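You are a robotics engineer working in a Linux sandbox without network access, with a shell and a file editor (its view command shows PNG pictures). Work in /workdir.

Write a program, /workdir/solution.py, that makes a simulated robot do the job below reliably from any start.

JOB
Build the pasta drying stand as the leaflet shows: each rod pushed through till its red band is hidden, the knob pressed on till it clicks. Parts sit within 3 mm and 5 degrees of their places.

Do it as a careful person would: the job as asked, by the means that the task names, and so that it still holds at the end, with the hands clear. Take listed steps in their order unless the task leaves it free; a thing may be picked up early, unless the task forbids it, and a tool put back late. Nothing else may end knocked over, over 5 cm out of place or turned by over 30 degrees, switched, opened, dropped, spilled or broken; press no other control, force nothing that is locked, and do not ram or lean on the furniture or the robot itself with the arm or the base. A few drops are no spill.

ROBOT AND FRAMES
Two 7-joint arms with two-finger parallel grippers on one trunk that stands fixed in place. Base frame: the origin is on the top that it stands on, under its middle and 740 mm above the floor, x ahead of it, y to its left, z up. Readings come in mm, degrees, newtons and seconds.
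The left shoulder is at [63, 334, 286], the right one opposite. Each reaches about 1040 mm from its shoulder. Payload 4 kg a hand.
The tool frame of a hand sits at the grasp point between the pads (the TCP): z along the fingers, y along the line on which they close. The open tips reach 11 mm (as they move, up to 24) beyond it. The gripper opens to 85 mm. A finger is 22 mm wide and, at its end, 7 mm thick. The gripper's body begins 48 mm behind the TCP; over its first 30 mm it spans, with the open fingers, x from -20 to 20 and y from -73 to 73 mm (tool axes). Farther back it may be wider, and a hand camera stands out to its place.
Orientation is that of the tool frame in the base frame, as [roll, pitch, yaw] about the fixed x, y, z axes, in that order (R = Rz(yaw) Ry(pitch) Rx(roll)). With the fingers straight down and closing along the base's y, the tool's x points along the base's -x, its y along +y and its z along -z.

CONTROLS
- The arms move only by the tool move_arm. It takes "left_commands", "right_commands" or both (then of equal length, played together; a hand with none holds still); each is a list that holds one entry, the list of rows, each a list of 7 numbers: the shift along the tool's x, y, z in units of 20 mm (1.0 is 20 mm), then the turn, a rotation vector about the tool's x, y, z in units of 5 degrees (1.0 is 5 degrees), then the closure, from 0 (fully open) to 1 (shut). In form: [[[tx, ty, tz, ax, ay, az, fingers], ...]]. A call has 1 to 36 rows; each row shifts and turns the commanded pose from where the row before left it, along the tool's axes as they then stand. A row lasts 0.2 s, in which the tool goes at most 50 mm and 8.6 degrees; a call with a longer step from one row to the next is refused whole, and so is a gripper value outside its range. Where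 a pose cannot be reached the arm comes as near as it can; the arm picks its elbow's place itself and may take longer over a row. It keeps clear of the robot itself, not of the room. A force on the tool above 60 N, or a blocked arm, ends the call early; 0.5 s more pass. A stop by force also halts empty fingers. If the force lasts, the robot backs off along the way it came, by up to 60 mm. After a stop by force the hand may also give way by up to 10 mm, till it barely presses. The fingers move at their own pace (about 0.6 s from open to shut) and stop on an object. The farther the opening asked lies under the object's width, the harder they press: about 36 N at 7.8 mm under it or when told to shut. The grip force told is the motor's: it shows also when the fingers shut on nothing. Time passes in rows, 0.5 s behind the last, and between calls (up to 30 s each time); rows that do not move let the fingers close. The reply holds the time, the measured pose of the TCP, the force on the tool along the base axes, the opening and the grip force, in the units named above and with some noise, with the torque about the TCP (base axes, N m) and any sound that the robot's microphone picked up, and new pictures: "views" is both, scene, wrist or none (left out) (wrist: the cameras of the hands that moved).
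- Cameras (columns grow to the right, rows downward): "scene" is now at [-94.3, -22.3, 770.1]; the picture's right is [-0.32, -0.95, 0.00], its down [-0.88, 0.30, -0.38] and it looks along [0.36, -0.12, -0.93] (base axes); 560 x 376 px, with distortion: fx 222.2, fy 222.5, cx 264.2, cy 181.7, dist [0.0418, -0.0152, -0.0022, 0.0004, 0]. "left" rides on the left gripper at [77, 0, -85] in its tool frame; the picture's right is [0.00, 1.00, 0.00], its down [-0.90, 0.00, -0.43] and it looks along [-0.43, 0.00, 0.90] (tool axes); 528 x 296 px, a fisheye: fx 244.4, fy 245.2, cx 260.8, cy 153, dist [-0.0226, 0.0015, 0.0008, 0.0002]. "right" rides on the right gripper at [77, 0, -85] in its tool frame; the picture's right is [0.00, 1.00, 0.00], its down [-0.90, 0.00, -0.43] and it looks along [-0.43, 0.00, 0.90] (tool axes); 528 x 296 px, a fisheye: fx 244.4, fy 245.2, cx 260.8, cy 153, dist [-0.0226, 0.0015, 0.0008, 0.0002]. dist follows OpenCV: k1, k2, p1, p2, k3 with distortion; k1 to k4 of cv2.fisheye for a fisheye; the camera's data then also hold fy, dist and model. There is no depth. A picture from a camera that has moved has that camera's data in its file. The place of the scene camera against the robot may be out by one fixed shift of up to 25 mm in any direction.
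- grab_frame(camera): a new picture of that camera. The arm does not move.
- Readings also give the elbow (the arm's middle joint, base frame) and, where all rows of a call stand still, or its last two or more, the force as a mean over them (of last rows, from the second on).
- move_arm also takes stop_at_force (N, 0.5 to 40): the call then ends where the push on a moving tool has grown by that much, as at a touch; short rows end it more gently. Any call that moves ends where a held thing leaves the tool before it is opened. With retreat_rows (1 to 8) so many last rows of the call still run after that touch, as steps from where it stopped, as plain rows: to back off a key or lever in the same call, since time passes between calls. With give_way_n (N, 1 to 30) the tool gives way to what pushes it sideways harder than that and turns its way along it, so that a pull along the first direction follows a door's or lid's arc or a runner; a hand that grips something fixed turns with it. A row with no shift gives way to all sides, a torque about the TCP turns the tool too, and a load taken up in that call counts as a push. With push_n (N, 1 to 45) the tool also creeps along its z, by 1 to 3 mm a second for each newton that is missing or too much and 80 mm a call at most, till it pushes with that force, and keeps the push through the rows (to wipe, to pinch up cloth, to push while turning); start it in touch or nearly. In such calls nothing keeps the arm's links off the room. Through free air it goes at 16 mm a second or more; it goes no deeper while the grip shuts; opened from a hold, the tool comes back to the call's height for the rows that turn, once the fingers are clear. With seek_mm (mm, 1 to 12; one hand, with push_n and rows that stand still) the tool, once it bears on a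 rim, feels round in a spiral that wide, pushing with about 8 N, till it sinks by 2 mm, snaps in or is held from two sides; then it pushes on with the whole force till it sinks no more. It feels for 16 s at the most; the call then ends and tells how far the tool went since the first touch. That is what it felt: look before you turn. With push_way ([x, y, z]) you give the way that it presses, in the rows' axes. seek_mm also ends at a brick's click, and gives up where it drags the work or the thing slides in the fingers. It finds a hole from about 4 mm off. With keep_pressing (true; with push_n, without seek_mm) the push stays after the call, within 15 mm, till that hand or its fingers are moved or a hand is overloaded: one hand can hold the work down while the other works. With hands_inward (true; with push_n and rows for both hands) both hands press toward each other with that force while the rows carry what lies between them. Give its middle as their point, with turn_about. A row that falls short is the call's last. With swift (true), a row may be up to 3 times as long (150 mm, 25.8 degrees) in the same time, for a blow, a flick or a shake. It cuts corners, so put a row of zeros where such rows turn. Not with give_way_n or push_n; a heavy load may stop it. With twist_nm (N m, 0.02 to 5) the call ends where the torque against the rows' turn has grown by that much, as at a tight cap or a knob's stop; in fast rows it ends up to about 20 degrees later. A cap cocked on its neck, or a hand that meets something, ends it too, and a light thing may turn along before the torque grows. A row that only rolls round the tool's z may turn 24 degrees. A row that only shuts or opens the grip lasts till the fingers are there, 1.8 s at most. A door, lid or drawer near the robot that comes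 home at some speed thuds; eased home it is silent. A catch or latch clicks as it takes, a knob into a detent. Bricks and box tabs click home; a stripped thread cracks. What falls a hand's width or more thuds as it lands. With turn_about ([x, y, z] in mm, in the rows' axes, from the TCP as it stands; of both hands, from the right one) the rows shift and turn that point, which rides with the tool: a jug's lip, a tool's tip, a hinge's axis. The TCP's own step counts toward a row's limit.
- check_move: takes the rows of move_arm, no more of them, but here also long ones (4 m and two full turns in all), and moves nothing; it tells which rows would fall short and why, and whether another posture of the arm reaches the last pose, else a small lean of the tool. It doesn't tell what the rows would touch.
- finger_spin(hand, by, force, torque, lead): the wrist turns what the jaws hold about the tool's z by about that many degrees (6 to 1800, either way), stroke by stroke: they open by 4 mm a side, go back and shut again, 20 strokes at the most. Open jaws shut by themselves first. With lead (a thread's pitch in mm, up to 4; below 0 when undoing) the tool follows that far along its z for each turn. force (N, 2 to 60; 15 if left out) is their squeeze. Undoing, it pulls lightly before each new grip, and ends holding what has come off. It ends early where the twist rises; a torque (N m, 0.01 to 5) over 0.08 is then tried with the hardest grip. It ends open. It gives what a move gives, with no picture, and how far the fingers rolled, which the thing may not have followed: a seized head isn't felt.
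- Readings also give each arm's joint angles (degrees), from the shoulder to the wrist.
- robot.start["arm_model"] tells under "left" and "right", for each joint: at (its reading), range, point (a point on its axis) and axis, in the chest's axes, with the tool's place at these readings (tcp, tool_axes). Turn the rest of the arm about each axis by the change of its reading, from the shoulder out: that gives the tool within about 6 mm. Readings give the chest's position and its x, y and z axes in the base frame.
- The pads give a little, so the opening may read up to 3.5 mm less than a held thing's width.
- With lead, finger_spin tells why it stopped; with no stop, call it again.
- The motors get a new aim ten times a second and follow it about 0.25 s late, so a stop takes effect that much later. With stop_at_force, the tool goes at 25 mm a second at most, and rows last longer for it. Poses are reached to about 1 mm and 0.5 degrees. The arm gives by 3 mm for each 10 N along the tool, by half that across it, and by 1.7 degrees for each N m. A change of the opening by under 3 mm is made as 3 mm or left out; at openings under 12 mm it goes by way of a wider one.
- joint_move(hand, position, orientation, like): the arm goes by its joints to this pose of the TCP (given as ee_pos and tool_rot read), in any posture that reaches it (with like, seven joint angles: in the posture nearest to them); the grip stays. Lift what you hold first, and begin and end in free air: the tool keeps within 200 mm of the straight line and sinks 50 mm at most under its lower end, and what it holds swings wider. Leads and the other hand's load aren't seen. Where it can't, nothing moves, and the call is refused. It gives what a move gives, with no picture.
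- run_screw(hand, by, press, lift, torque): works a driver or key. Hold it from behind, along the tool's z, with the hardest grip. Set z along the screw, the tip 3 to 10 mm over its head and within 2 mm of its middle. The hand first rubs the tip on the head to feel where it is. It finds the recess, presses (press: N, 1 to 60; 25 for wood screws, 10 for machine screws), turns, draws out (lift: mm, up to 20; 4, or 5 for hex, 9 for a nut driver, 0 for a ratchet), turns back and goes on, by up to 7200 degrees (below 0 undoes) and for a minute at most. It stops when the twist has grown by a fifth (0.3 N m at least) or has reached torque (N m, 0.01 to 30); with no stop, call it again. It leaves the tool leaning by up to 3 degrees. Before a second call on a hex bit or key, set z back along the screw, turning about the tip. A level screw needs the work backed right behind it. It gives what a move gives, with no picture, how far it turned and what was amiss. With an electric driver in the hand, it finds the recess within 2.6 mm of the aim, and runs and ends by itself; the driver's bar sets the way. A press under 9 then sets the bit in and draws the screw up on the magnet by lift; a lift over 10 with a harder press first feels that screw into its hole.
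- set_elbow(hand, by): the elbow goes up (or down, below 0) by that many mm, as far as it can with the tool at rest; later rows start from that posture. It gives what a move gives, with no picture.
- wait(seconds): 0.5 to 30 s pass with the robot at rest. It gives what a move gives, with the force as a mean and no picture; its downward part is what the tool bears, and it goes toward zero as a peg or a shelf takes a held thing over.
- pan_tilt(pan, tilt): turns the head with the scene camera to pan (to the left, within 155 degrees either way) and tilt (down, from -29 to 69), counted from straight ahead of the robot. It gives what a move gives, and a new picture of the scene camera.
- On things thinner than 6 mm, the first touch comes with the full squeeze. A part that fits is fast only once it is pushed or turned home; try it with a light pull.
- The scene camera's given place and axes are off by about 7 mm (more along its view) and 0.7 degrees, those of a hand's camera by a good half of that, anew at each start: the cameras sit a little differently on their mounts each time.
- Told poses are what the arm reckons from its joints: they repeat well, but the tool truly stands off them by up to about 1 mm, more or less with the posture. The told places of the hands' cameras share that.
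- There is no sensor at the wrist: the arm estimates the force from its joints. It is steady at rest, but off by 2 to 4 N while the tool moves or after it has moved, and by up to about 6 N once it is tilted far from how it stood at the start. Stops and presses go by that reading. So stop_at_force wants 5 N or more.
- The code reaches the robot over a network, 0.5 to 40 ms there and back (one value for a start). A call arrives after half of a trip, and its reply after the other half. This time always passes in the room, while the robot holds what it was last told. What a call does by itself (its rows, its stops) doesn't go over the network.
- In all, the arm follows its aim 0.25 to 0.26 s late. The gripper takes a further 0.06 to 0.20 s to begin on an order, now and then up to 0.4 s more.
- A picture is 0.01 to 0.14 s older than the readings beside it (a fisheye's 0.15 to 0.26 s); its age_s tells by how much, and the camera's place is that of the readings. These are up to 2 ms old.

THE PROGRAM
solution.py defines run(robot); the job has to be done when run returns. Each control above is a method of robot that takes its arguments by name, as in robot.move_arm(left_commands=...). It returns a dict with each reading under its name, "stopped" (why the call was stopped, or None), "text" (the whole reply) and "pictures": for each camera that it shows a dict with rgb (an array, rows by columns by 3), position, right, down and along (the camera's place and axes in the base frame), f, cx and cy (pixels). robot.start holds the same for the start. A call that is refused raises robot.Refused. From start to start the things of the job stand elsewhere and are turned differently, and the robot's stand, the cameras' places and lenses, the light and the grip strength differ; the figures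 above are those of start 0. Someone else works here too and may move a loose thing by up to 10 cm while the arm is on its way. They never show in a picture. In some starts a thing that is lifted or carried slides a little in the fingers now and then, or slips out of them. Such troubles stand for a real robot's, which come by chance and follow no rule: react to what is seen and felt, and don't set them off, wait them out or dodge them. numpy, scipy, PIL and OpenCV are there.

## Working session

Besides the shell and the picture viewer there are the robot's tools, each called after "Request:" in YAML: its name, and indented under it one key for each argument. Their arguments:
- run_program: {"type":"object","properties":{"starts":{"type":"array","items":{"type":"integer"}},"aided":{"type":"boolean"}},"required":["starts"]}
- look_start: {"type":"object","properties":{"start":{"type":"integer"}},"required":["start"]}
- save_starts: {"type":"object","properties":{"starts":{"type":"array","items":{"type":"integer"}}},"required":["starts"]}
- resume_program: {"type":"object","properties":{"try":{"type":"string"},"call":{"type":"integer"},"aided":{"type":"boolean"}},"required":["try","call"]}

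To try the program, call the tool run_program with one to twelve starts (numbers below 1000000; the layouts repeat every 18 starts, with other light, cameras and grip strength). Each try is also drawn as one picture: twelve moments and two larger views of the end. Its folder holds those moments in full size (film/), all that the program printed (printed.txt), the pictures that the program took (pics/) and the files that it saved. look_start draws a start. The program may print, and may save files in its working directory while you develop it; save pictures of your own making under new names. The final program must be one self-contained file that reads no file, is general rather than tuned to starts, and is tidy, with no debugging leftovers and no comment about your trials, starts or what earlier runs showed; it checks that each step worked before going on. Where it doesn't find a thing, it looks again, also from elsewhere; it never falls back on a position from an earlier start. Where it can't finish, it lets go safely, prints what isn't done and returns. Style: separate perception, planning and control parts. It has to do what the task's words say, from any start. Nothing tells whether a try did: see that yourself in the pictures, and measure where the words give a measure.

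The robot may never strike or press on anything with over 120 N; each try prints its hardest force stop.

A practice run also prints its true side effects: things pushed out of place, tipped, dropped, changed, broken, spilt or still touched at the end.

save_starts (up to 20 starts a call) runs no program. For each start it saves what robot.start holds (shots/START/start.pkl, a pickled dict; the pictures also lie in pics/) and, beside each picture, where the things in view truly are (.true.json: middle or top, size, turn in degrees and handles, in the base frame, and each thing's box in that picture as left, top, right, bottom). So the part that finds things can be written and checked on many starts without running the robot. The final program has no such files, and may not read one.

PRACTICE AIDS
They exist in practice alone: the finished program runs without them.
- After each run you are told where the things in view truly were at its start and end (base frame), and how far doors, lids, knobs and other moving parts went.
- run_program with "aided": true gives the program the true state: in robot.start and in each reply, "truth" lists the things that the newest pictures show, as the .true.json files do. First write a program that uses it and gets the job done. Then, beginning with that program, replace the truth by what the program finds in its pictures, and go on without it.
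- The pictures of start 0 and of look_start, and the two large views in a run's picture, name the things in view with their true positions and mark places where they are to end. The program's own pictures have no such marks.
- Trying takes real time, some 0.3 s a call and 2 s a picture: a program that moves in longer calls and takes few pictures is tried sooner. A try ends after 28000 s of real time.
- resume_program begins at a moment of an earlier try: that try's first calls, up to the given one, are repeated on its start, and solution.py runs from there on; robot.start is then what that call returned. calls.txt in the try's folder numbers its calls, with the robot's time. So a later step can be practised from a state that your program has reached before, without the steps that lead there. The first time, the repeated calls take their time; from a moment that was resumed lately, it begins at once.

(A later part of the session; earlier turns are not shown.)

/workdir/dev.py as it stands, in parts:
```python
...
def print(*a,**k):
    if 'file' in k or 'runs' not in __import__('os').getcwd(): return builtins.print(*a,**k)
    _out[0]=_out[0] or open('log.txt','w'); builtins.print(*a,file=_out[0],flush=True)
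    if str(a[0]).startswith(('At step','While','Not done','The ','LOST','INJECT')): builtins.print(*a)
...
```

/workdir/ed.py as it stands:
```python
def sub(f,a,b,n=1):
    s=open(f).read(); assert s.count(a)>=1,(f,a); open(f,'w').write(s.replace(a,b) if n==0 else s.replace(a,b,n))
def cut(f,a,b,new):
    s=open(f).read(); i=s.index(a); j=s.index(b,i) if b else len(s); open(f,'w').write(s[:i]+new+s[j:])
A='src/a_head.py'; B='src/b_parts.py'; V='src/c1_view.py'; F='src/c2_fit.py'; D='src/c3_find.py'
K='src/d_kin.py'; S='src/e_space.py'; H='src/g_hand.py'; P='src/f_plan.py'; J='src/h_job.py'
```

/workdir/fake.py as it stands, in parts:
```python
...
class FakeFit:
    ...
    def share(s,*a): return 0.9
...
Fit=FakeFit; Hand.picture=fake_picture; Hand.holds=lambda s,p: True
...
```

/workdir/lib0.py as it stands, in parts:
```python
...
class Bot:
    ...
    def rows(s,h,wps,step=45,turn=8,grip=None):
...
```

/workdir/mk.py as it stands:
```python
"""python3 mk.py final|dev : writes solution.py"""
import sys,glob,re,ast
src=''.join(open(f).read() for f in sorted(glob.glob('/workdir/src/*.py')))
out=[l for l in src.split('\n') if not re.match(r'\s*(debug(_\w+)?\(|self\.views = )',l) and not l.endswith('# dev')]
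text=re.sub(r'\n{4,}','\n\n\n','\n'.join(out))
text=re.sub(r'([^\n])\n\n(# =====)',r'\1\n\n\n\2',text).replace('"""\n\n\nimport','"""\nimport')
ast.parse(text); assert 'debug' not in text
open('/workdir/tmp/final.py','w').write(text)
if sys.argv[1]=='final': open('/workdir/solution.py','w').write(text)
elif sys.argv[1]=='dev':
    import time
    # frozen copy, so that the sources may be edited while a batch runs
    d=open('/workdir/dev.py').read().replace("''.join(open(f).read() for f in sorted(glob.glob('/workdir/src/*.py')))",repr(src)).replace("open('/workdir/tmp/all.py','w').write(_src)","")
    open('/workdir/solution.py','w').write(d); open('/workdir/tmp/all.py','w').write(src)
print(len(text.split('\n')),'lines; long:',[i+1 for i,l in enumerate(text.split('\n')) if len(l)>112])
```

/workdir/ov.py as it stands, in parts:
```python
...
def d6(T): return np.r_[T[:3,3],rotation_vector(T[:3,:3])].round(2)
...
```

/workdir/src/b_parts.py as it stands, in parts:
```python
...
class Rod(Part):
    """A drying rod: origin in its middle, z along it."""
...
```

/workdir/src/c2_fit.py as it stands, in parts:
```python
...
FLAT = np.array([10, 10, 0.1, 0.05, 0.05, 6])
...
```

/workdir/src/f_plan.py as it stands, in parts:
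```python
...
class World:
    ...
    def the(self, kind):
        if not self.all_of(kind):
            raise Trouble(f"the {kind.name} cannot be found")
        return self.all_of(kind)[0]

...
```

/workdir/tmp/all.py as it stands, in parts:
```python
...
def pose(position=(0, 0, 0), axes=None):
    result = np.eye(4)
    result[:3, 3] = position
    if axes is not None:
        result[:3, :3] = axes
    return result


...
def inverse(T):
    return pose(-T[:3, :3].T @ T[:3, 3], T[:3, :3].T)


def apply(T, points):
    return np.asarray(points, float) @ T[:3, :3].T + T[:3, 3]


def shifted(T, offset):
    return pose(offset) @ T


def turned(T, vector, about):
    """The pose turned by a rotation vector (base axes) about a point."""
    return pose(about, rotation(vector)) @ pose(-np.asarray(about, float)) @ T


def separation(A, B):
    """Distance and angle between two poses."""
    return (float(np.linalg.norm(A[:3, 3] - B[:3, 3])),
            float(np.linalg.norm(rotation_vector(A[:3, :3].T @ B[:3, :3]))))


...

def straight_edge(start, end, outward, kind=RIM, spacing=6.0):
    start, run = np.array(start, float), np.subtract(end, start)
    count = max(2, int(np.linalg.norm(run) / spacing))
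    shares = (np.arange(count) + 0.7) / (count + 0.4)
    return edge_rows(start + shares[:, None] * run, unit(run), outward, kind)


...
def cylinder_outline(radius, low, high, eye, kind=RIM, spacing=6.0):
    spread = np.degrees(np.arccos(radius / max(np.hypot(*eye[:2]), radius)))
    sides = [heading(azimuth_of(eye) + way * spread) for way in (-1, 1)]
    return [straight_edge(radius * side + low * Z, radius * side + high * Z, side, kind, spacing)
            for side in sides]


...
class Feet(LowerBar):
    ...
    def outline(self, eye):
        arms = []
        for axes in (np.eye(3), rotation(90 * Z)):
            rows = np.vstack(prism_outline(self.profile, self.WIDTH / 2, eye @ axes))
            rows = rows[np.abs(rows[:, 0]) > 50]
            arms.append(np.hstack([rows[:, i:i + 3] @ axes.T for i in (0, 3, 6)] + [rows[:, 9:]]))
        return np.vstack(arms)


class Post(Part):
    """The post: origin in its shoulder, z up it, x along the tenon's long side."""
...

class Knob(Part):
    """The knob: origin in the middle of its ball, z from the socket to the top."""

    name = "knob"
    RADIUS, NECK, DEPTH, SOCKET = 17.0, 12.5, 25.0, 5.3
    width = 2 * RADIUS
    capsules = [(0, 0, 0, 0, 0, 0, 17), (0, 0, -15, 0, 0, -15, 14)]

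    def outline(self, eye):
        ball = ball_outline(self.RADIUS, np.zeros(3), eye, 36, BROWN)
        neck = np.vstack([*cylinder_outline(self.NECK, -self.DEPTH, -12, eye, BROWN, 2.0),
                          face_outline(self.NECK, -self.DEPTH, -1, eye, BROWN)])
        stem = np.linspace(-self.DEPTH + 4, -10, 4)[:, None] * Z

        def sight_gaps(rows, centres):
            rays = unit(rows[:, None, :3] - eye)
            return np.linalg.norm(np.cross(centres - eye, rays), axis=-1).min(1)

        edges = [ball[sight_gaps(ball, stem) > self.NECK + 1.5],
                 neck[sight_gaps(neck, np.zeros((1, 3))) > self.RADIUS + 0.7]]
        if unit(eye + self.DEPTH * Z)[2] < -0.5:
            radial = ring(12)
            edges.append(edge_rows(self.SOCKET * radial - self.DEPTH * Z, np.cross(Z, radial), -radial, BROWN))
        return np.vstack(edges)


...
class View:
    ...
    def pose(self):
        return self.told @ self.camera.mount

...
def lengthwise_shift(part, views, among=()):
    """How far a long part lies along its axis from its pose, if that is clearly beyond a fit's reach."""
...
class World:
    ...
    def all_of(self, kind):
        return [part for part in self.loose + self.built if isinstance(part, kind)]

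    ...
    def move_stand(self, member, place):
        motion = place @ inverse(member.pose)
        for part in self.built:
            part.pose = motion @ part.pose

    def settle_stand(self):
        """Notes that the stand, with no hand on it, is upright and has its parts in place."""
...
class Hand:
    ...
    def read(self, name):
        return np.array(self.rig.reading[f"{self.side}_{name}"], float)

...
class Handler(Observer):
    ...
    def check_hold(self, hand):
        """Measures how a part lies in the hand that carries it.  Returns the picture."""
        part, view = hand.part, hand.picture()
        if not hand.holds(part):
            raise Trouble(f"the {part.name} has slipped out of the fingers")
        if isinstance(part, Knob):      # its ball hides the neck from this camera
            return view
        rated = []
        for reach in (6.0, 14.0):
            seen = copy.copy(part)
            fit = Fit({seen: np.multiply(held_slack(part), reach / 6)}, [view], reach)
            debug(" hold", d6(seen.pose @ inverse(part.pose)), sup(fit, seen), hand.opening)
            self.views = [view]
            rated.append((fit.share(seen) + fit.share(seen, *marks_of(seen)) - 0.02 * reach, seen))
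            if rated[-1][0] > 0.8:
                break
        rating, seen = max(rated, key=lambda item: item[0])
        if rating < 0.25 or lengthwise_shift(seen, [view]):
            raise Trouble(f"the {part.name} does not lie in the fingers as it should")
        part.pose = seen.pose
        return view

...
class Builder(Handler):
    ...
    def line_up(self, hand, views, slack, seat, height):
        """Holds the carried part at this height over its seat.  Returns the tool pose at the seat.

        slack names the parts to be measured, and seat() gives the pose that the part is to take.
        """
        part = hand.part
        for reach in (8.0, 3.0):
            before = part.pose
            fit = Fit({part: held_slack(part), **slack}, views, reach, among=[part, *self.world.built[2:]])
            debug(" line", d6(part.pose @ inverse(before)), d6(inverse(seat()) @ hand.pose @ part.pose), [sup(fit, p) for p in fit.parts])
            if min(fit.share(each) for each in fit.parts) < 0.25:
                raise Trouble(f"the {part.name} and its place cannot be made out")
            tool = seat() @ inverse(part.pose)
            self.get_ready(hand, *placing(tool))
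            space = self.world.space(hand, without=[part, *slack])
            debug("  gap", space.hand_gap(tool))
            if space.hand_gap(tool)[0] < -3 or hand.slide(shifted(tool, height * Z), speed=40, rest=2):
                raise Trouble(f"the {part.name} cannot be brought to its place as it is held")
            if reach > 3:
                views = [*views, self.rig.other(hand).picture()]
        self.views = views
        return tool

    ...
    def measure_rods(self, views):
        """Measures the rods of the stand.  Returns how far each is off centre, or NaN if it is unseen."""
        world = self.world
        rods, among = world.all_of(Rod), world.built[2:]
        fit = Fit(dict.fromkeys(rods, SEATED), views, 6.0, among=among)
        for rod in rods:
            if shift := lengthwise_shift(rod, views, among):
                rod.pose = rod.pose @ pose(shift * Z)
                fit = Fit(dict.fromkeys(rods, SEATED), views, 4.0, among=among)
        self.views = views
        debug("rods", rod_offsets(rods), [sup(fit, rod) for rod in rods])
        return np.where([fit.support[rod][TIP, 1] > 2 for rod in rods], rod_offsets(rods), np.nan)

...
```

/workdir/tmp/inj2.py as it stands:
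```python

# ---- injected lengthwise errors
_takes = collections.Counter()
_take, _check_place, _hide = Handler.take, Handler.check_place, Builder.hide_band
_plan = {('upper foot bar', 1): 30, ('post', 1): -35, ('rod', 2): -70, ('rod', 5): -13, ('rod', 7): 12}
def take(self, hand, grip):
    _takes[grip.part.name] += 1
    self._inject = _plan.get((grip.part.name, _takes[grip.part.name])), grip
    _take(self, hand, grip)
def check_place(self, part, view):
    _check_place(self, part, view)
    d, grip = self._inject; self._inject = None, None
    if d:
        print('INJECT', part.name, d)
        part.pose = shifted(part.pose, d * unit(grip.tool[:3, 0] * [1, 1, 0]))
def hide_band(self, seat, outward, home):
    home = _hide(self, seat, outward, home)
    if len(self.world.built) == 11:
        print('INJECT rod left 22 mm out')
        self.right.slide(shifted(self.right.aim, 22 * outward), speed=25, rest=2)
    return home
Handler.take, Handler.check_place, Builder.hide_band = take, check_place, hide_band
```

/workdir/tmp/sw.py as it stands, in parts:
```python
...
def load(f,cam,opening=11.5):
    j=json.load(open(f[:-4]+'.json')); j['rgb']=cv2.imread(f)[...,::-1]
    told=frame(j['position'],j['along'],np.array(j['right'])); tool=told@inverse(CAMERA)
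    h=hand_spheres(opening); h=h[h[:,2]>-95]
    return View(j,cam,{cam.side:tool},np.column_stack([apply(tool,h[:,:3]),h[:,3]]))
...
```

```bash
cd /workdir && sed -n 150,224p src/c3_find.py; sed -n 330,530p src/f_plan.py
```

```text
    """A material's mean over sets of points (the last axis but one) in the views that show them."""
    total = weight = 0
    for view in views:
        pixels = view.project(points)
        seen = view.sample(view.clear, pixels) * (200 / np.linalg.norm(points - view.eye, axis=-1)) ** 4
        image = view.rgb[..., 1].copy() if material == "light" else getattr(view, material)
        total, weight = total + (seen * view.sample(image, pixels)).sum(-1), weight + seen.sum(-1)
    return total / (weight + 1e-6)


def best_views(views, point, count=3):
    """The nearest views that show this point."""
    showing = [view for view in views if view.sample(view.clear, view.project(point[None]))[0] > 0.5
               and view.eye[2] - point[2] > 0.4 * np.linalg.norm(view.eye - point)]
    return sorted(showing, key=lambda view: np.linalg.norm(view.eye - point))[:count]


def best_guess(guesses, slack, views, kinds, least, reach=7.0, among=()):
    """The guess whose outline fits best, after its fit, or None."""
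    rated = []
    for part in guesses:
        near = best_views(views, part.centre)
        if near:
            fit = Fit({part: slack}, near, reach, among=among)
            part.rating = sum(weight * fit.share(part, kind) for kind, weight in kinds.items())
            rated.append(part)
    best = max(rated, key=lambda part: part.rating, default=None)
    return best if best and best.rating > least else None


def find_bars(views, ground):
    wood = mosaic(views, "wood", 24.0)[0] * ground.area
    found = []
    for centre, azimuth in template_peaks(wood, ground, Bar.LENGTH, Bar.WIDTH, 4):
        guesses = [kind(frame([*centre, 0], Z, heading(azimuth))) for kind in (LowerBar, UpperBar)]
        found.append(best_guess(guesses, FLAT, views, {RIM: 0.5, HOLLOW: 0.5}, 0.45))
    found = sorted(filter(None, found), key=lambda bar: bar.rating)
    return list({type(bar): bar for bar in found}.values())


def find_feet(views, ground, stand):
    """The crossed foot bars of a stand, turned as nearly as can be like its last pose; or None."""
    last, wood = stand[0].pose, mosaic(views, "wood", 24.0)[0] * ground.area
    known = azimuth_of(last[:3, 0])
    others = (frame([*centre, 0], Z, heading(known + wrap(azimuth - known, 90)))
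              for centre, azimuth in template_peaks(wood, ground, Bar.LENGTH, Bar.WIDTH, 6))
    for place in itertools.chain([last], others):
        riders = [type(part)(place @ inverse(last) @ part.pose) for part in stand[2:]]
        if feet := best_guess([Feet(place)], FLAT, views, {RIM: 1.0}, 0.45, 10.0, riders):
            return feet
    return None


def rolled_to_holes(post, views):
    """Turns a post about its axis until its holes lie on the dark spots in the views."""
    rolls = np.arange(0, 180, 3)
    darkness = np.zeros(len(rolls))
    mouths = np.array([(hole[:3, 3], way * hole[:3, 2]) for hole in Post.holes for way in (-1, 1)])
    for view in views:
        place = view.tools[post.carrier] @ post.pose if post.carrier else post.pose
        axes = np.array([mouths[:, 1] @ (place[:3, :3] @ rotation(roll * Z)).T for roll in rolls])
        points = apply(place, mouths[:, 0]) + (Post.RADIUS - 1) * axes
        pixels = view.project(points)
        weights = ramp((unit(view.eye - points) * axes).sum(-1), 0.5, 0.9)
        weights *= view.sample(view.clear, pixels)
        light = view.sample(view.rgb, pixels)[..., 1]
        if weights.sum() > 0:
            darkness += (weights * (np.average(light, weights=weights) - light)).sum(1)
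    post.pose = post.pose @ pose(axes=rotation(rolls[darkness.argmax()] * Z))
    return post


def find_post(views, ground):
    wood = mosaic(views, "wood", 27.0)[0] * ground.area
    guesses = []
    """The loose parts that lie next to this one, the nearest first."""
    own = spheres_along(part.capsules_at(part.pose), 0)
    gaps = {other: sphere_gap(own, spheres_along(other.capsules_at(other.pose), 0))
            for other in world.loose if other is not part}
    return sorted((other for other in gaps if gaps[other] < 30), key=gaps.get)


def covered(world, part):
    """Whether another loose part lies across this one."""
    own = spheres_along(part.capsules_at(part.pose), 0)
    others = spheres_along(world.capsules(without=[part, *world.built]), 0)
    offsets = others[:, None, :3] - own[:, :3]
    return bool(((np.linalg.norm(offsets[..., :2], axis=-1) < others[:, 3:]) & (offsets[..., 2] > 5)).any())


def plan_assembly(world, parts):
    """Hand, grip and place for putting one of these like parts into the stand, or None."""
    grips = [grip for part in parts for grip in assembly_grips(part)]
    if isinstance(parts[0], Rod):
        for grip in grips:      # the rods next to the stand go first, before its fan grows over them
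            grip.cost += 0.06 * min(gap_to_site(world, grip.part), 600) + 80 * covered(world, grip.part)
        return plan_carry(world, hands_for(world, parts[0]), grips)
    return plan_carry(world, world.hands, grips, assembly_places(world, parts[0]))


def lying_flat(part):
    """The part's pose when it lies on the bare table at the origin, turned as it is now."""
    if isinstance(part, Bar):
        return frame((0, 0, 0), Z, part.pose[:3, 0])
    axis = part.pose[:3, 2]
    level = heading(azimuth_of(axis))
    turn = unit(np.cross(axis, level)) * np.degrees(np.arccos(np.clip(axis @ level, -1, 1)))
    flat = pose(axes=rotation(turn) @ part.pose[:3, :3])
    return shifted(flat, part.width / 2 * Z - apply(flat, part.middle))


def spare_places(world, part):
    """Free places on the table, off the stand's site, where a part can wait; the best first."""
    from_site = np.linalg.norm(Raster.places - world.site[:2], axis=-1) - keep_off(part) + 6
    room = np.minimum(world.room_map([part]), from_site)
    cells = Raster.places[::4, ::4][room[::4, ::4] > part.width / 2 + 10]
    turns = np.arange(-180, 180, 45 if isinstance(part, Knob) else 10)
    places = np.tile([pose(axes=rotation(turn * Z)) @ lying_flat(part) for turn in turns], (len(cells), 1, 1))
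    places[:, :2, 3] += np.repeat(cells, len(turns), axis=0)
    clear = footprint_room(room, part, places)
    middles = np.repeat(cells, len(turns), axis=0)
    reach = np.min([np.abs(np.linalg.norm(middles - hand.chain.shoulder[:2], axis=1) - 370)
                    for hand in hands_for(world, part)], axis=0)
    cost = (0.03 * np.linalg.norm(middles - part.centre[:2], axis=1) + 0.03 * np.abs(np.tile(turns, len(cells)))
            + np.maximum(28 - clear, 0) + 0.15 * np.maximum(reach - 130, 0)
            + 0.3 * np.maximum(170 - middles[:, 0], 0)
            + 0.4 * np.maximum(70 - Raster.at(Raster.distance(~world.ground.top), middles), 0))
    chosen = []
    for place in places[clear > 9][np.argsort(cost[clear > 9])[:4000]]:
        if all(far > 45 or turn > 35 for far, turn in (separation(place, other) for other in chosen)):
            chosen.append(place)
            yield place


def stand_to_come(world):
    """The post and its fan of rods, as they will stand at the end."""
    last = azimuth_of(Post.holes[-1][:3, 2])
    post = Post(frame(world.site, Z, heading(entry_azimuth(world) - last)) @ POST_ON_LOWER)
    return [post, *(Rod(post.pose @ hole) for hole in Post.holes)]


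def handy(world, part, place):
    """Whether the part can be taken from this place when its turn comes."""
    later, part = copy.copy(world), copy.copy(part)
    later.loose = [other for other in world.loose if other.pose is not part.pose] + [part]
    part.pose = place
    if isinstance(part, (Rod, Knob)):
        later.built = world.built[:2] + stand_to_come(world)
    grips = [grip for grip in assembly_grips(part) if grip.cost < 14]
    places = assembly_places(world, part) if isinstance(part, Post) and len(world.built) == 2 else (None,)
    return plan_carry(later, hands_for(world, part), grips, places) is not None


def plan_aside(world, part):
    """Hand, grip and place for moving a part to where it is handy, or None."""
    places = (place for place in itertools.islice(spare_places(world, part), 80) if handy(world, part, place))
    for _ in range(5):
        plan = plan_carry(world, world.hands, carrying_grips(part), list(itertools.islice(places, 4)))
        if plan:
            return plan
    return None


# =============================================================================
# Planning: viewpoints
# =============================================================================

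# Survey views as eye, target and azimuth of the picture's top, for the left and the right hand.
SURVEY = ([((270, 130, 450), (220, 130, 0), -172), ((300, 290, 380), (260, 300, 0), -90),
           ((400, 230, 360), (270, 210, 0), 0)],
          [((270, -570, 450), (230, -570, 0), -178), ((330, -280, 380), (260, -230, 0), -90),
           ((400, -430, 360), (260, -430, 0), 0)])


def viewpoints(target, azimuths, elevations, distances):
    """Tool poses whose camera looks at the target, the likeliest first."""
    for distance, elevation, azimuth, roll in itertools.product(distances, elevations, azimuths,
                                                                (0, 180, 90, -90)):
        way = np.cos(np.radians(elevation)) * heading(azimuth) + np.sin(np.radians(elevation)) * Z
        yield camera_pose(target + distance * way, target, rotation(roll * way) @ -heading(azimuth))


def viewpoints_like(eye, target, azimuth):
    """The tool pose for a survey view, and others that can stand in for it."""
    for rise, shift, turn in itertools.product((0, 80, 160), (0 * X, 90 * X, 90 * Y, -90 * Y), (0, 90, -90)):
        yield camera_pose(eye + rise * Z + shift, target, heading(azimuth + turn))


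def views_of_fan(world, hand, elevation):
    """Tool poses for a picture of all rods of the stand."""
    middle = apply(world.the(Post).pose, Post.holes[4][:3, 3])
    azimuths = azimuth_of(hand.chain.shoulder - middle) + np.array([0, 40, -40, 90, -90, 180])
    return viewpoints(middle, azimuths, (elevation,), (340, 380))


def rank_viewpoints(world, hand, tools, keenness):
    """The best few of these tool poses that are free; keenness weighs their order against the arm's way."""
    space = world.space(hand, alone=True)
    tools = np.array(list(tools)).reshape(-1, 4, 4)
    options = []
    for rank, tool in enumerate(tools[space.hand_gap(tools) > 22]):
        if len(options) > 3 and keenness * rank > min(cost for cost, _ in options):
            break
        q = next(hand.chain.postures(tool), None)
        if q is not None and space.limb_gap(q)[0] > 22:
            options.append((joint_distance(q, hand.joints) + 4 * max(0, 20 - hand.chain.room(q))
                            + keenness * rank, tool))
    return [tool for _, tool in sorted(options, key=lambda option: option[0])[:4]]


def parking_poses(hand):
    """Tool poses in which a hand is out of the other one's way."""
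    for azimuth, reach, height in itertools.product((22, 42, 60), (440, 520), (240, 380)):
        way = heading(azimuth * np.sign(hand.chain.shoulder[1]))
        yield frame(hand.chain.shoulder * [1, 1, 0] + reach * way + height * Z, -Z, way)


# =============================================================================
# Planning: threading the rods
# =============================================================================

def entry_azimuth(world):
    """The side of the stand from which the right hand pushes the rods in."""
    return azimuth_of(world.hands[1].chain.shoulder - world.site) + 75


def entry_side(seat, azimuth):
    """Of the two ways along a hole, the one nearer to this azimuth."""
    return seat[:3, 2] * np.sign(seat[:3, 2] @ heading(azimuth))


def post_holds(post, hole, exit_azimuth):
    """Tool poses that steady the post above a hole, with the camera on that hole; the best first."""
    options = []
    for aside, tilt, rise, back in itertools.product((45, 36, -45, -36, 27), (40, 46),
                                                     (45, 36, 27, 18), (6, 12)):
        if hole[2, 3] + rise < Post.LENGTH + 1:
            way = np.cos(np.radians(tilt)) * heading(exit_azimuth + aside) + np.sin(np.radians(tilt)) * Z
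            tool = backed(frame(apply(post.pose, hole[:3, 3] + rise * Z), -way, -Z), back)
            options.append((45 - abs(aside) + 12 * (aside < 0) + tilt - 0.4 * rise + 0.7 * back, tool))
    return [tool for _, tool in sorted(options, key=lambda option: option[0])]


def turn_needed(world, hole):
    """By how much the stand has to be turned for this hole to face the right hand."""
    return wrap(entry_azimuth(world) - azimuth_of((world.the(Post).pose @ hole)[:3, 2]), 180)


def choose_hold(world, hand, hole, turn):
    """Tool poses for taking the post and turning the stand, such that the rod's way stays free."""
    post = world.the(Post)
    seat, outward = apply(post.pose, hole[:3, 3]), heading(entry_azimuth(world) - turn)
    way = np.r_[seat + 330 * outward, seat - 160 * outward, Rod.RADIUS]
    stand = np.vstack([way, *(part.capsules_at(part.pose) for part in world.built if part is not post)])
    free = world.space(hand, HOLD_OPENING, without=world.built, alone=True)
    for tool in post_holds(post, hole, azimuth_of(-outward)):
        gaps = [Space(hand.chain, stand, world.ground, opening).hand_gap([tool, backed(tool, 25)]).min()
                for opening in (post.width, HOLD_OPENING)]
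        path = [backed(tool, 55), tool, *(turned(tool, share * turn * Z, seat) for share in (0.5, 1))]
        if (min(gaps) > 3.5 and free.hand_gap(path).min() > 25
                and free.posture_for(path, hand.joints) is not None):
            return path
    raise Trouble("the left hand finds no hold on the post")


def threaded(centre, outward, hold):
    """The tool pose, above a rod that is held like this, which has it at the centre, pointing outward."""
    in_hand = frame(hold[:3, 3], hold[:3, 2] * np.sign(hold[0, 2]), -Z)
    return frame(centre, outward, Z) @ inverse(in_hand)
```

```bash
cd /workdir && cat > tmp/e1.py <<'E'
from ed import *
sub(J,'''        rated = []
        for reach in (6.0, 14.0):
            seen = copy.copy(part)
''','''        slid, rated = lengthwise_shift(part, [view]), []
        for reach in (6.0, 14.0):
            seen = copy.copy(part)
            seen.pose = part.pose @ pose(slid * part.axis)
''')
sub(J,"if rating < 0.25 or lengthwise_shift(seen, [view]):","if rating < 0.25 or abs(slid) > 15:")
sub(J,'''            if min(fit.share(each) for each in fit.parts) < 0.25:
''','''            tenon = fit.share(part, TIP) if isinstance(part, Post) else 1.0
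            if min(tenon, *map(fit.share, fit.parts)) < 0.25:
''')
sub(J,'''        rods, among = world.all_of(Rod), world.built[2:]
''','''        rods, among, fan = world.all_of(Rod), world.built[2:], Fan(world.the(Post).pose)
        Fit({fan: FLAT}, views, 14.0)
        debug(" fan", d6(inverse(world.the(Post).pose) @ fan.pose))
        world.move_stand(world.the(Post), fan.pose)
''')
sub(B,'''class Knob(Part):''','''class Fan(Part):
    """The sides of all rods in the post, where they stand apart; the origin and axes are the post's."""

    middle = Post.holes[4][:3, 3]

    def outline(self, eye):
        edges = []
        for hole, way in itertools.product(Post.holes, (-1, 1)):
            sides = cylinder_outline(Rod.RADIUS, way * 60, way * 140, apply(inverse(hole), eye), spacing=10.0)
            edges.append(moved_outline(hole, np.vstack(sides)))
        return np.vstack(edges)


class Knob(Part):''')
sub(B,'''            rows = rows[np.abs(rows[:, 0]) > 50]
            arms.append(np.hstack([rows[:, i:i + 3] @ axes.T for i in (0, 3, 6)] + [rows[:, 9:]]))
''','''            arms.append(moved_outline(pose(axes=axes), rows[np.abs(rows[:, 0]) > 50]))
''')
sub(B,'''def straight_edge(''','''def moved_outline(T, rows):
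    axes = T[:3, :3].T
    return np.hstack([apply(T, rows[:, :3]), rows[:, 3:6] @ axes, rows[:, 6:9] @ axes, rows[:, 9:]])


def straight_edge(''')
E
PYTHONPATH=. python3 tmp/e1.py; cat > tmp/fs.py <<'E'
exec(open('/workdir/ov.py').read())
rng=np.random.default_rng(0)
for f in sorted(glob.glob('runs/03[78]_*/step1[23].pkl'))[::2][:14]+sorted(glob.glob('runs/038_*/step13.pkl'))[:6]:
    job=pickle.load(open(f,'rb')); w=job.world; views=job.views; out=[]
    debug=lambda *a:None
    w.settle_stand(); o0=job.measure_rods(views); w.settle_stand(); true=w.the(Post).pose
    for k in range(3):
        d=np.r_[rng.normal(0,5,2),0]; a=rng.normal(0,2.5)
        w.move_stand(w.the(Post),shifted(turned(true,a*Z,true[:3,3]),d)); w.settle_stand()
        o=job.measure_rods(views); out.append('%.0fmm %.0fdeg -> %.1f %.1f d%.1f'%(np.linalg.norm(d),a,*separation(true,w.the(Post).pose),np.abs(o-o0).max()))
    print(f[5:],np.abs(o0).max().round(1),out)
E
python3 tmp/fs.py; grep -n "band_showing\|try_pivots" fake.py
```

```text
037_start144/step12.pkl 1.0 ['1mm 2deg -> 0.0 0.0 d0.0', '3mm 1deg -> 0.0 0.0 d0.0', '8mm -2deg -> 0.0 0.0 d0.0']
037_start145/step12.pkl 1.1 ['7mm 0deg -> 0.1 0.0 d0.0', '12mm -3deg -> 0.1 0.0 d0.0', '5mm -1deg -> 0.1 0.0 d0.0']
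037_start146/step12.pkl 1.2 ['6mm -0deg -> 0.1 0.0 d0.0', '8mm 1deg -> 0.0 0.0 d0.0', '5mm -2deg -> 0.0 0.0 d0.0']
037_start147/step12.pkl 1.5 ['5mm 1deg -> 0.1 0.0 d0.0', '5mm -0deg -> 0.1 0.0 d0.0', '3mm 1deg -> 0.0 0.0 d0.0']
037_start148/step12.pkl 0.8 ['3mm 2deg -> 0.1 0.1 d0.0', '10mm 4deg -> 0.1 0.1 d0.0', '8mm 1deg -> 0.0 0.1 d0.0']
037_start149/step12.pkl 1.1 ['7mm 5deg -> 0.1 0.0 d0.0', '11mm 1deg -> 0.1 0.0 d0.0', '6mm 2deg -> 0.1 0.0 d0.0']
037_start150/step12.pkl 0.8 ['7mm 1deg -> 0.1 0.0 d0.0', '7mm -2deg -> 0.0 0.0 d0.0', '6mm 4deg -> 0.1 0.0 d0.0']
037_start151/step12.pkl 1.2 ['3mm -1deg -> 0.0 0.0 d0.0', '10mm 2deg -> 0.1 0.0 d0.0', '11mm 2deg -> 0.1 0.0 d0.0']
037_start152/step12.pkl 1.1 ['6mm 5deg -> 0.0 0.0 d0.0', '7mm 2deg -> 0.1 0.0 d0.0', '10mm 0deg -> 0.1 0.0 d0.0']
038_start153/step12.pkl 0.9 ['4mm -3deg -> 0.1 0.1 d0.0', '7mm 1deg -> 0.1 0.1 d0.0', '7mm 4deg -> 0.1 0.1 d0.0']
038_start154/step12.pkl 0.6 ['8mm -1deg -> 0.1 0.0 d0.0', '4mm 3deg -> 0.1 0.0 d0.0', '3mm -3deg -> 0.0 0.0 d0.0']
038_start155/step12.pkl 1.0 ['7mm 2deg -> 0.1 0.0 d0.0', '5mm 2deg -> 0.0 0.0 d0.0', '7mm 2deg -> 0.1 0.0 d0.0']
038_start156/step12.pkl 1.0 ['11mm -1deg -> 0.1 0.0 d0.0', '1mm 1deg -> 0.0 0.0 d0.0', '5mm 4deg -> 0.0 0.0 d0.0']
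038_start157/step12.pkl 0.9 ['6mm 3deg -> 0.0 0.0 d0.0', '6mm 0deg -> 0.0 0.0 d0.0', '7mm -2deg -> 0.1 0.0 d0.0']
038_start153/step13.pkl 1.4 ['7mm -1deg -> 0.1 0.0 d0.0', '7mm 1deg -> 0.1 0.0 d0.0', '7mm -0deg -> 0.1 0.0 d0.0']
038_start154/step13.pkl 0.6 ['9mm 3deg -> 0.1 0.0 d0.0', '13mm 1deg -> 0.1 0.0 d0.0', '3mm 1deg -> 0.0 0.0 d0.0']
038_start155/step13.pkl 0.9 ['2mm -5deg -> 0.0 0.0 d0.0', '4mm 3deg -> 0.0 0.0 d0.0', '2mm -2deg -> 0.0 0.0 d0.0']
038_start156/step13.pkl 1.1 ['3mm -4deg -> 0.0 0.0 d0.0', '2mm -3deg -> 0.1 0.0 d0.0', '12mm -1deg -> 0.1 0.0 d0.0']
038_start157/step13.pkl 0.9 ['3mm 5deg -> 0.0 0.0 d0.0', '0mm -4deg -> 0.0 0.0 d0.0', '9mm 3deg -> 0.1 0.0 d0.0']
038_start158/step13.pkl 0.6 ['5mm 1deg -> 0.1 0.0 d0.0', '3mm -4deg -> 0.1 0.0 d0.0', '11mm -1deg -> 0.1 0.0 d0.0']
36:try_pivots=lambda *a:None; band_showing=lambda *a:None; best_views=lambda v,*a:v
```

```bash
cd /workdir && sed -i 's/^try_pivots=lambda \*a:None;/lengthwise_shift=lambda *a:0.0; try_pivots=lambda *a:None;/' fake.py && sed -i "s/('rod', 5): -13, ('rod', 7): 12/('rod', 4): 13, ('rod', 9): -13, ('rod', 10): 19/" tmp/inj2.py && python3 mk.py dev; cat tmp/inj2.py >> solution.py; (OMP_NUM_THREADS=1 timeout 550 python3 fake.py 0 3 7 12 2>&1 | grep -E "At step|built|Not done|Error|time" | tail -20)
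```

```text
2814 lines; long: []
The stand is built.
  time 739 calls 365 pics 156 swings 15 cpu 37
The stand is built.
  time 666 calls 336 pics 150 swings 11 cpu 33
The stand is built.
  time 692 calls 343 pics 154 swings 5 cpu 22
The stand is built.
  time 709 calls 346 pics 154 swings 7 cpu 24
```

Request:
run_program:
  starts: [181,190,196]

```text
start 181: the program ran to its end; ended at 1464 s after 845 calls; force stops 0; side effects: none; picture: runs/051_start181/film.png
truly, at the start (base frame, mm): lower foot bar middle [312.0, 63.0, 15.0], turned -90.0 degrees; upper foot bar middle [142.0, 489.0, 15.0], turned 4.0 degrees; drilled post middle [269.0, 412.0, 27.0], turned 90.0 degrees; drying rod middle [275.0, -407.0, 18.0], turned 180.0 degrees; drying rod middle [275.0, -377.0, 18.0], turned 180.0 degrees; drying rod middle [275.0, -348.0, 18.0], turned 180.0 degrees; drying rod middle [315.0, -486.0, 6.0], turned 169.0 degrees; drying rod middle [275.0, -291.0, 18.0], turned 180.0 degrees; drying rod middle [275.0, -262.0, 18.0], turned 180.0 degrees; drying rod middle [275.0, -233.0, 18.0], turned 180.0 degrees; drying rod middle [152.0, -97.0, 6.0], turned -180.0 degrees; drying rod middle [403.0, 17.0, 6.0], turned -105.0 degrees; acorn knob middle [228.0, 153.0, 17.0], turned 142.0 degrees
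truly, at the end (base frame, mm): lower foot bar middle [235.0, 5.0, 15.0], turned -21.0 degrees; upper foot bar middle [235.0, 5.0, 15.0], turned 69.0 degrees; drilled post middle [235.0, 5.0, 174.0], turned -21.0 degrees; drying rod middle [234.0, 5.0, 271.0], turned 100.0 degrees; drying rod middle [235.0, 5.0, 251.0], turned 79.0 degrees; drying rod middle [236.0, 5.0, 231.0], turned 59.0 degrees; drying rod middle [236.0, 4.0, 291.0], turned 118.0 degrees; drying rod middle [235.0, 5.0, 211.0], turned 39.0 degrees; drying rod middle [234.0, 5.0, 191.0], turned 20.0 degrees; drying rod middle [234.0, 5.0, 151.0], turned -20.0 degrees; drying rod middle [236.0, 5.0, 311.0], turned 139.0 degrees; drying rod middle [234.0, 4.0, 171.0], turned -1.0 degrees; acorn knob middle [235.0, 5.0, 353.0], turned 43.0 degrees
At step 1: the rod is not where it was.
INJECT upper foot bar 30
At step 2: the left arm has no free path to [178. 492. 113.].
INJECT post -35
At step 3: the post does not lie in the fingers as it should.
INJECT rod -70
At step 4: the rod does not lie in the fingers as it should.
INJECT rod 13
INJECT rod -13
At step 10: there is no room for the fingers at the rod.
INJECT rod 19
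At step 10: the rod does not lie in the fingers as it should.
INJECT rod left 22 mm out
The stand is built.

start 190: the program ran to its end; ended at 1559 s after 890 calls; force stops 0; side effects: none; picture: runs/051_start190/film.png
truly, at the start (base frame, mm): lower foot bar middle [359.0, -249.0, 15.0], turned 102.0 degrees; upper foot bar middle [181.0, 78.0, 15.0], turned 180.0 degrees; drilled post middle [219.0, 162.0, 27.0], turned 90.0 degrees; drying rod middle [225.0, -657.0, 18.0], turned 180.0 degrees; drying rod middle [126.0, -745.0, 6.0], turned -19.0 degrees; drying rod middle [225.0, -598.0, 18.0], turned 180.0 degrees; drying rod middle [225.0, -569.0, 18.0], turned 180.0 degrees; drying rod middle [225.0, -541.0, 18.0], turned 180.0 degrees; drying rod middle [225.0, -512.0, 18.0], turned 180.0 degrees; drying rod middle [64.0, -168.0, 6.0], turned -34.0 degrees; drying rod middle [247.0, -239.0, 6.0], turned -88.0 degrees; drying rod middle [225.0, -425.0, 18.0], turned 180.0 degrees; acorn knob middle [317.0, -68.0, 17.0], turned -120.0 degrees
truly, at the end (base frame, mm): lower foot bar middle [277.0, -89.0, 15.0], turned 146.0 degrees; upper foot bar middle [277.0, -88.0, 15.0], turned 56.0 degrees; drilled post middle [277.0, -88.0, 174.0], turned -34.0 degrees; drying rod middle [277.0, -88.0, 291.0], turned 105.0 degrees; drying rod middle [276.0, -88.0, 311.0], turned -54.0 degrees; drying rod middle [278.0, -88.0, 271.0], turned 86.0 degrees; drying rod middle [278.0, -89.0, 251.0], turned 66.0 degrees; drying rod middle [277.0, -88.0, 211.0], turned 28.0 degrees; drying rod middle [277.0, -88.0, 231.0], turned 47.0 degrees; drying rod middle [277.0, -88.0, 151.0], turned 147.0 degrees; drying rod middle [277.0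, -89.0, 191.0], turned 8.0 degrees; drying rod middle [278.0, -89.0, 171.0], turned -13.0 degrees; acorn knob middle [277.0, -88.0, 353.0], turned 65.0 degrees; brood frame middle [135.0, 711.0, 65.0], turned 90.0 degrees
INJECT upper foot bar 30
At step 2: the upper foot bar does not lie in the fingers as it should.
INJECT post -35
At step 3: the post does not lie in the fingers as it should.
At step 3: the post and its place cannot be made out.
INJECT rod -70
At step 4: the rod does not lie in the fingers as it should.
At step 4: the rod did not come along.
LOST rod [  24.2 -147.1   91.5]
INJECT rod 13
At step 6: the rod did not come along.
LOST rod [ 352.4 -510.3   98.8]
INJECT rod -13
At step 7: there is no room for the fingers at the rod.
INJECT rod 19
INJECT rod left 22 mm out
The stand is built.

start 196: the program ran to its end; ended at 1491 s after 847 calls; force stops 0; side effects: none; picture: runs/051_start196/film.png
truly, at the start (base frame, mm): lower foot bar middle [156.0, -182.0, 15.0], turned -92.0 degrees; upper foot bar middle [236.0, 31.0, 15.0], turned 176.0 degrees; drilled post middle [219.0, 162.0, 27.0], turned 90.0 degrees; drying rod middle [225.0, -657.0, 18.0], turned 180.0 degrees; drying rod middle [225.0, -627.0, 18.0], turned 180.0 degrees; drying rod middle [225.0, -598.0, 18.0], turned 180.0 degrees; drying rod middle [225.0, -569.0, 18.0], turned 180.0 degrees; drying rod middle [244.0, -765.0, 6.0], turned -160.0 degrees; drying rod middle [225.0, -512.0, 18.0], turned 180.0 degrees; drying rod middle [225.0, -483.0, 18.0], turned 180.0 degrees; drying rod middle [225.0, -454.0, 18.0], turned 180.0 degrees; drying rod middle [244.0, -250.0, 6.0], turned 80.0 degrees; acorn knob middle [314.0, -101.0, 17.0], turned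 -71.0 degrees
truly, at the end (base frame, mm): lower foot bar middle [272.0, -88.0, 15.0], turned -35.0 degrees; upper foot bar middle [272.0, -87.0, 15.0], turned -125.0 degrees; drilled post middle [272.0, -87.0, 174.0], turned -35.0 degrees; drying rod middle [272.0, -87.0, 271.0], turned 85.0 degrees; drying rod middle [272.0, -87.0, 291.0], turned 104.0 degrees; drying rod middle [273.0, -87.0, 251.0], turned 65.0 degrees; drying rod middle [272.0, -88.0, 231.0], turned 45.0 degrees; drying rod middle [272.0, -86.0, 311.0], turned 125.0 degrees; drying rod middle [272.0, -87.0, 211.0], turned 25.0 degrees; drying rod middle [272.0, -87.0, 191.0], turned 5.0 degrees; drying rod middle [272.0, -87.0, 171.0], turned -15.0 degrees; drying rod middle [272.0, -87.0, 151.0], turned -34.0 degrees; acorn knob middle [272.0, -87.0, 353.0], turned -71.0 degrees; brood frame middle [135.0, 711.0, 65.0], turned 90.0 degrees
At step 1: the left arm was stopped on its way (stopped in row 9 (left hand): the held thing left the tool; the commanded pose is now the measured one).
LOST lower foot bar [351.5 -61.5 148.9]
INJECT upper foot bar 30
At step 2: the upper foot bar does not lie in the fingers as it should.
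INJECT post -35
At step 3: the post does not lie in the fingers as it should.
At step 3: the post does not lie in the fingers as it should.
At step 3: the right arm was stopped on its way (it fell short).
INJECT rod -70
At step 4: the rod does not lie in the fingers as it should.
INJECT rod 13
INJECT rod -13
At step 10: there is no room for the fingers at the rod.
INJECT rod 19
INJECT rod left 22 mm out
The stand is built.
```

```bash
cd /workdir && ls && ls runs | tail -20 && wc -l src/*.py && cat mk.py && cat tmp/inj2.py
```

```text
__pycache__
c1.py
cn.py
data.py
dev.py
ed.py
fake.py
fuzz.py
lib0.py
m1.py
m2.py
meas.py
mk.py
mont.py
ov.py
pc.py
pics
pk.py
runs
shots
sm.py
solution.py
src
src_v1
src_v2
src_v3
src_v4
start0
t1.py
t10.py
t11.py
t12.py
t13.py
t14.py
t2.py
t3.py
t4.py
t5.py
t6.py
t7.py
t8.py
t9.py
tmp
tr.py
tr2.py
v1.py
040_start203
040_start204
040_start205
040_start206
040_start207
040_start208
041_start208
042_start208
043_start208
044_start208
045_start205
046_start205
047_start205
048_start205
049_start205
050_start181
050_start205
051_start181
051_start190
051_start196
   117 src/a_head.py
   238 src/b_parts.py
   101 src/c1_view.py
   261 src/c2_fit.py
   328 src/c3_find.py
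   101 src/d_kin.py
   197 src/e_space.py
   523 src/f_plan.py
   207 src/g_hand.py
   779 src/h_job.py
  2852 total
"""python3 mk.py final|dev : writes solution.py"""
import sys,glob,re,ast
src=''.join(open(f).read() for f in sorted(glob.glob('/workdir/src/*.py')))
out=[l for l in src.split('\n') if not re.match(r'\s*(debug(_\w+)?\(|self\.views = )',l) and not l.endswith('# dev')]
text=re.sub(r'\n{4,}','\n\n\n','\n'.join(out))
text=re.sub(r'([^\n])\n\n(# =====)',r'\1\n\n\n\2',text).replace('"""\n\n\nimport','"""\nimport')
ast.parse(text); assert 'debug' not in text
open('/workdir/tmp/final.py','w').write(text)
if sys.argv[1]=='final': open('/workdir/solution.py','w').write(text)
elif sys.argv[1]=='dev':
    import time
    # frozen copy, so that the sources may be edited while a batch runs
    d=open('/workdir/dev.py').read().replace("''.join(open(f).read() for f in sorted(glob.glob('/workdir/src/*.py')))",repr(src)).replace("open('/workdir/tmp/all.py','w').write(_src)","")
    open('/workdir/solution.py','w').write(d); open('/workdir/tmp/all.py','w').write(src)
print(len(text.split('\n')),'lines; long:',[i+1 for i,l in enumerate(text.split('\n')) if len(l)>112])

# ---- injected lengthwise errors
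_takes = collections.Counter()
_take, _check_place, _hide = Handler.take, Handler.check_place, Builder.hide_band
_plan = {('upper foot bar', 1): 30, ('post', 1): -35, ('rod', 2): -70, ('rod', 4): 13, ('rod', 9): -13, ('rod', 10): 19}
def take(self, hand, grip):
    _takes[grip.part.name] += 1
    self._inject = _plan.get((grip.part.name, _takes[grip.part.name])), grip
    _take(self, hand, grip)
def check_place(self, part, view):
    _check_place(self, part, view)
    d, grip = self._inject; self._inject = None, None
    if d:
        print('INJECT', part.name, d)
        part.pose = shifted(part.pose, d * unit(grip.tool[:3, 0] * [1, 1, 0]))
def hide_band(self, seat, outward, home):
    home = _hide(self, seat, outward, home)
    if len(self.world.built) == 11:
        print('INJECT rod left 22 mm out')
        self.right.slide(shifted(self.right.aim, 22 * outward), speed=25, rest=2)
    return home
Handler.take, Handler.check_place, Builder.hide_band = take, check_place, hide_band
```

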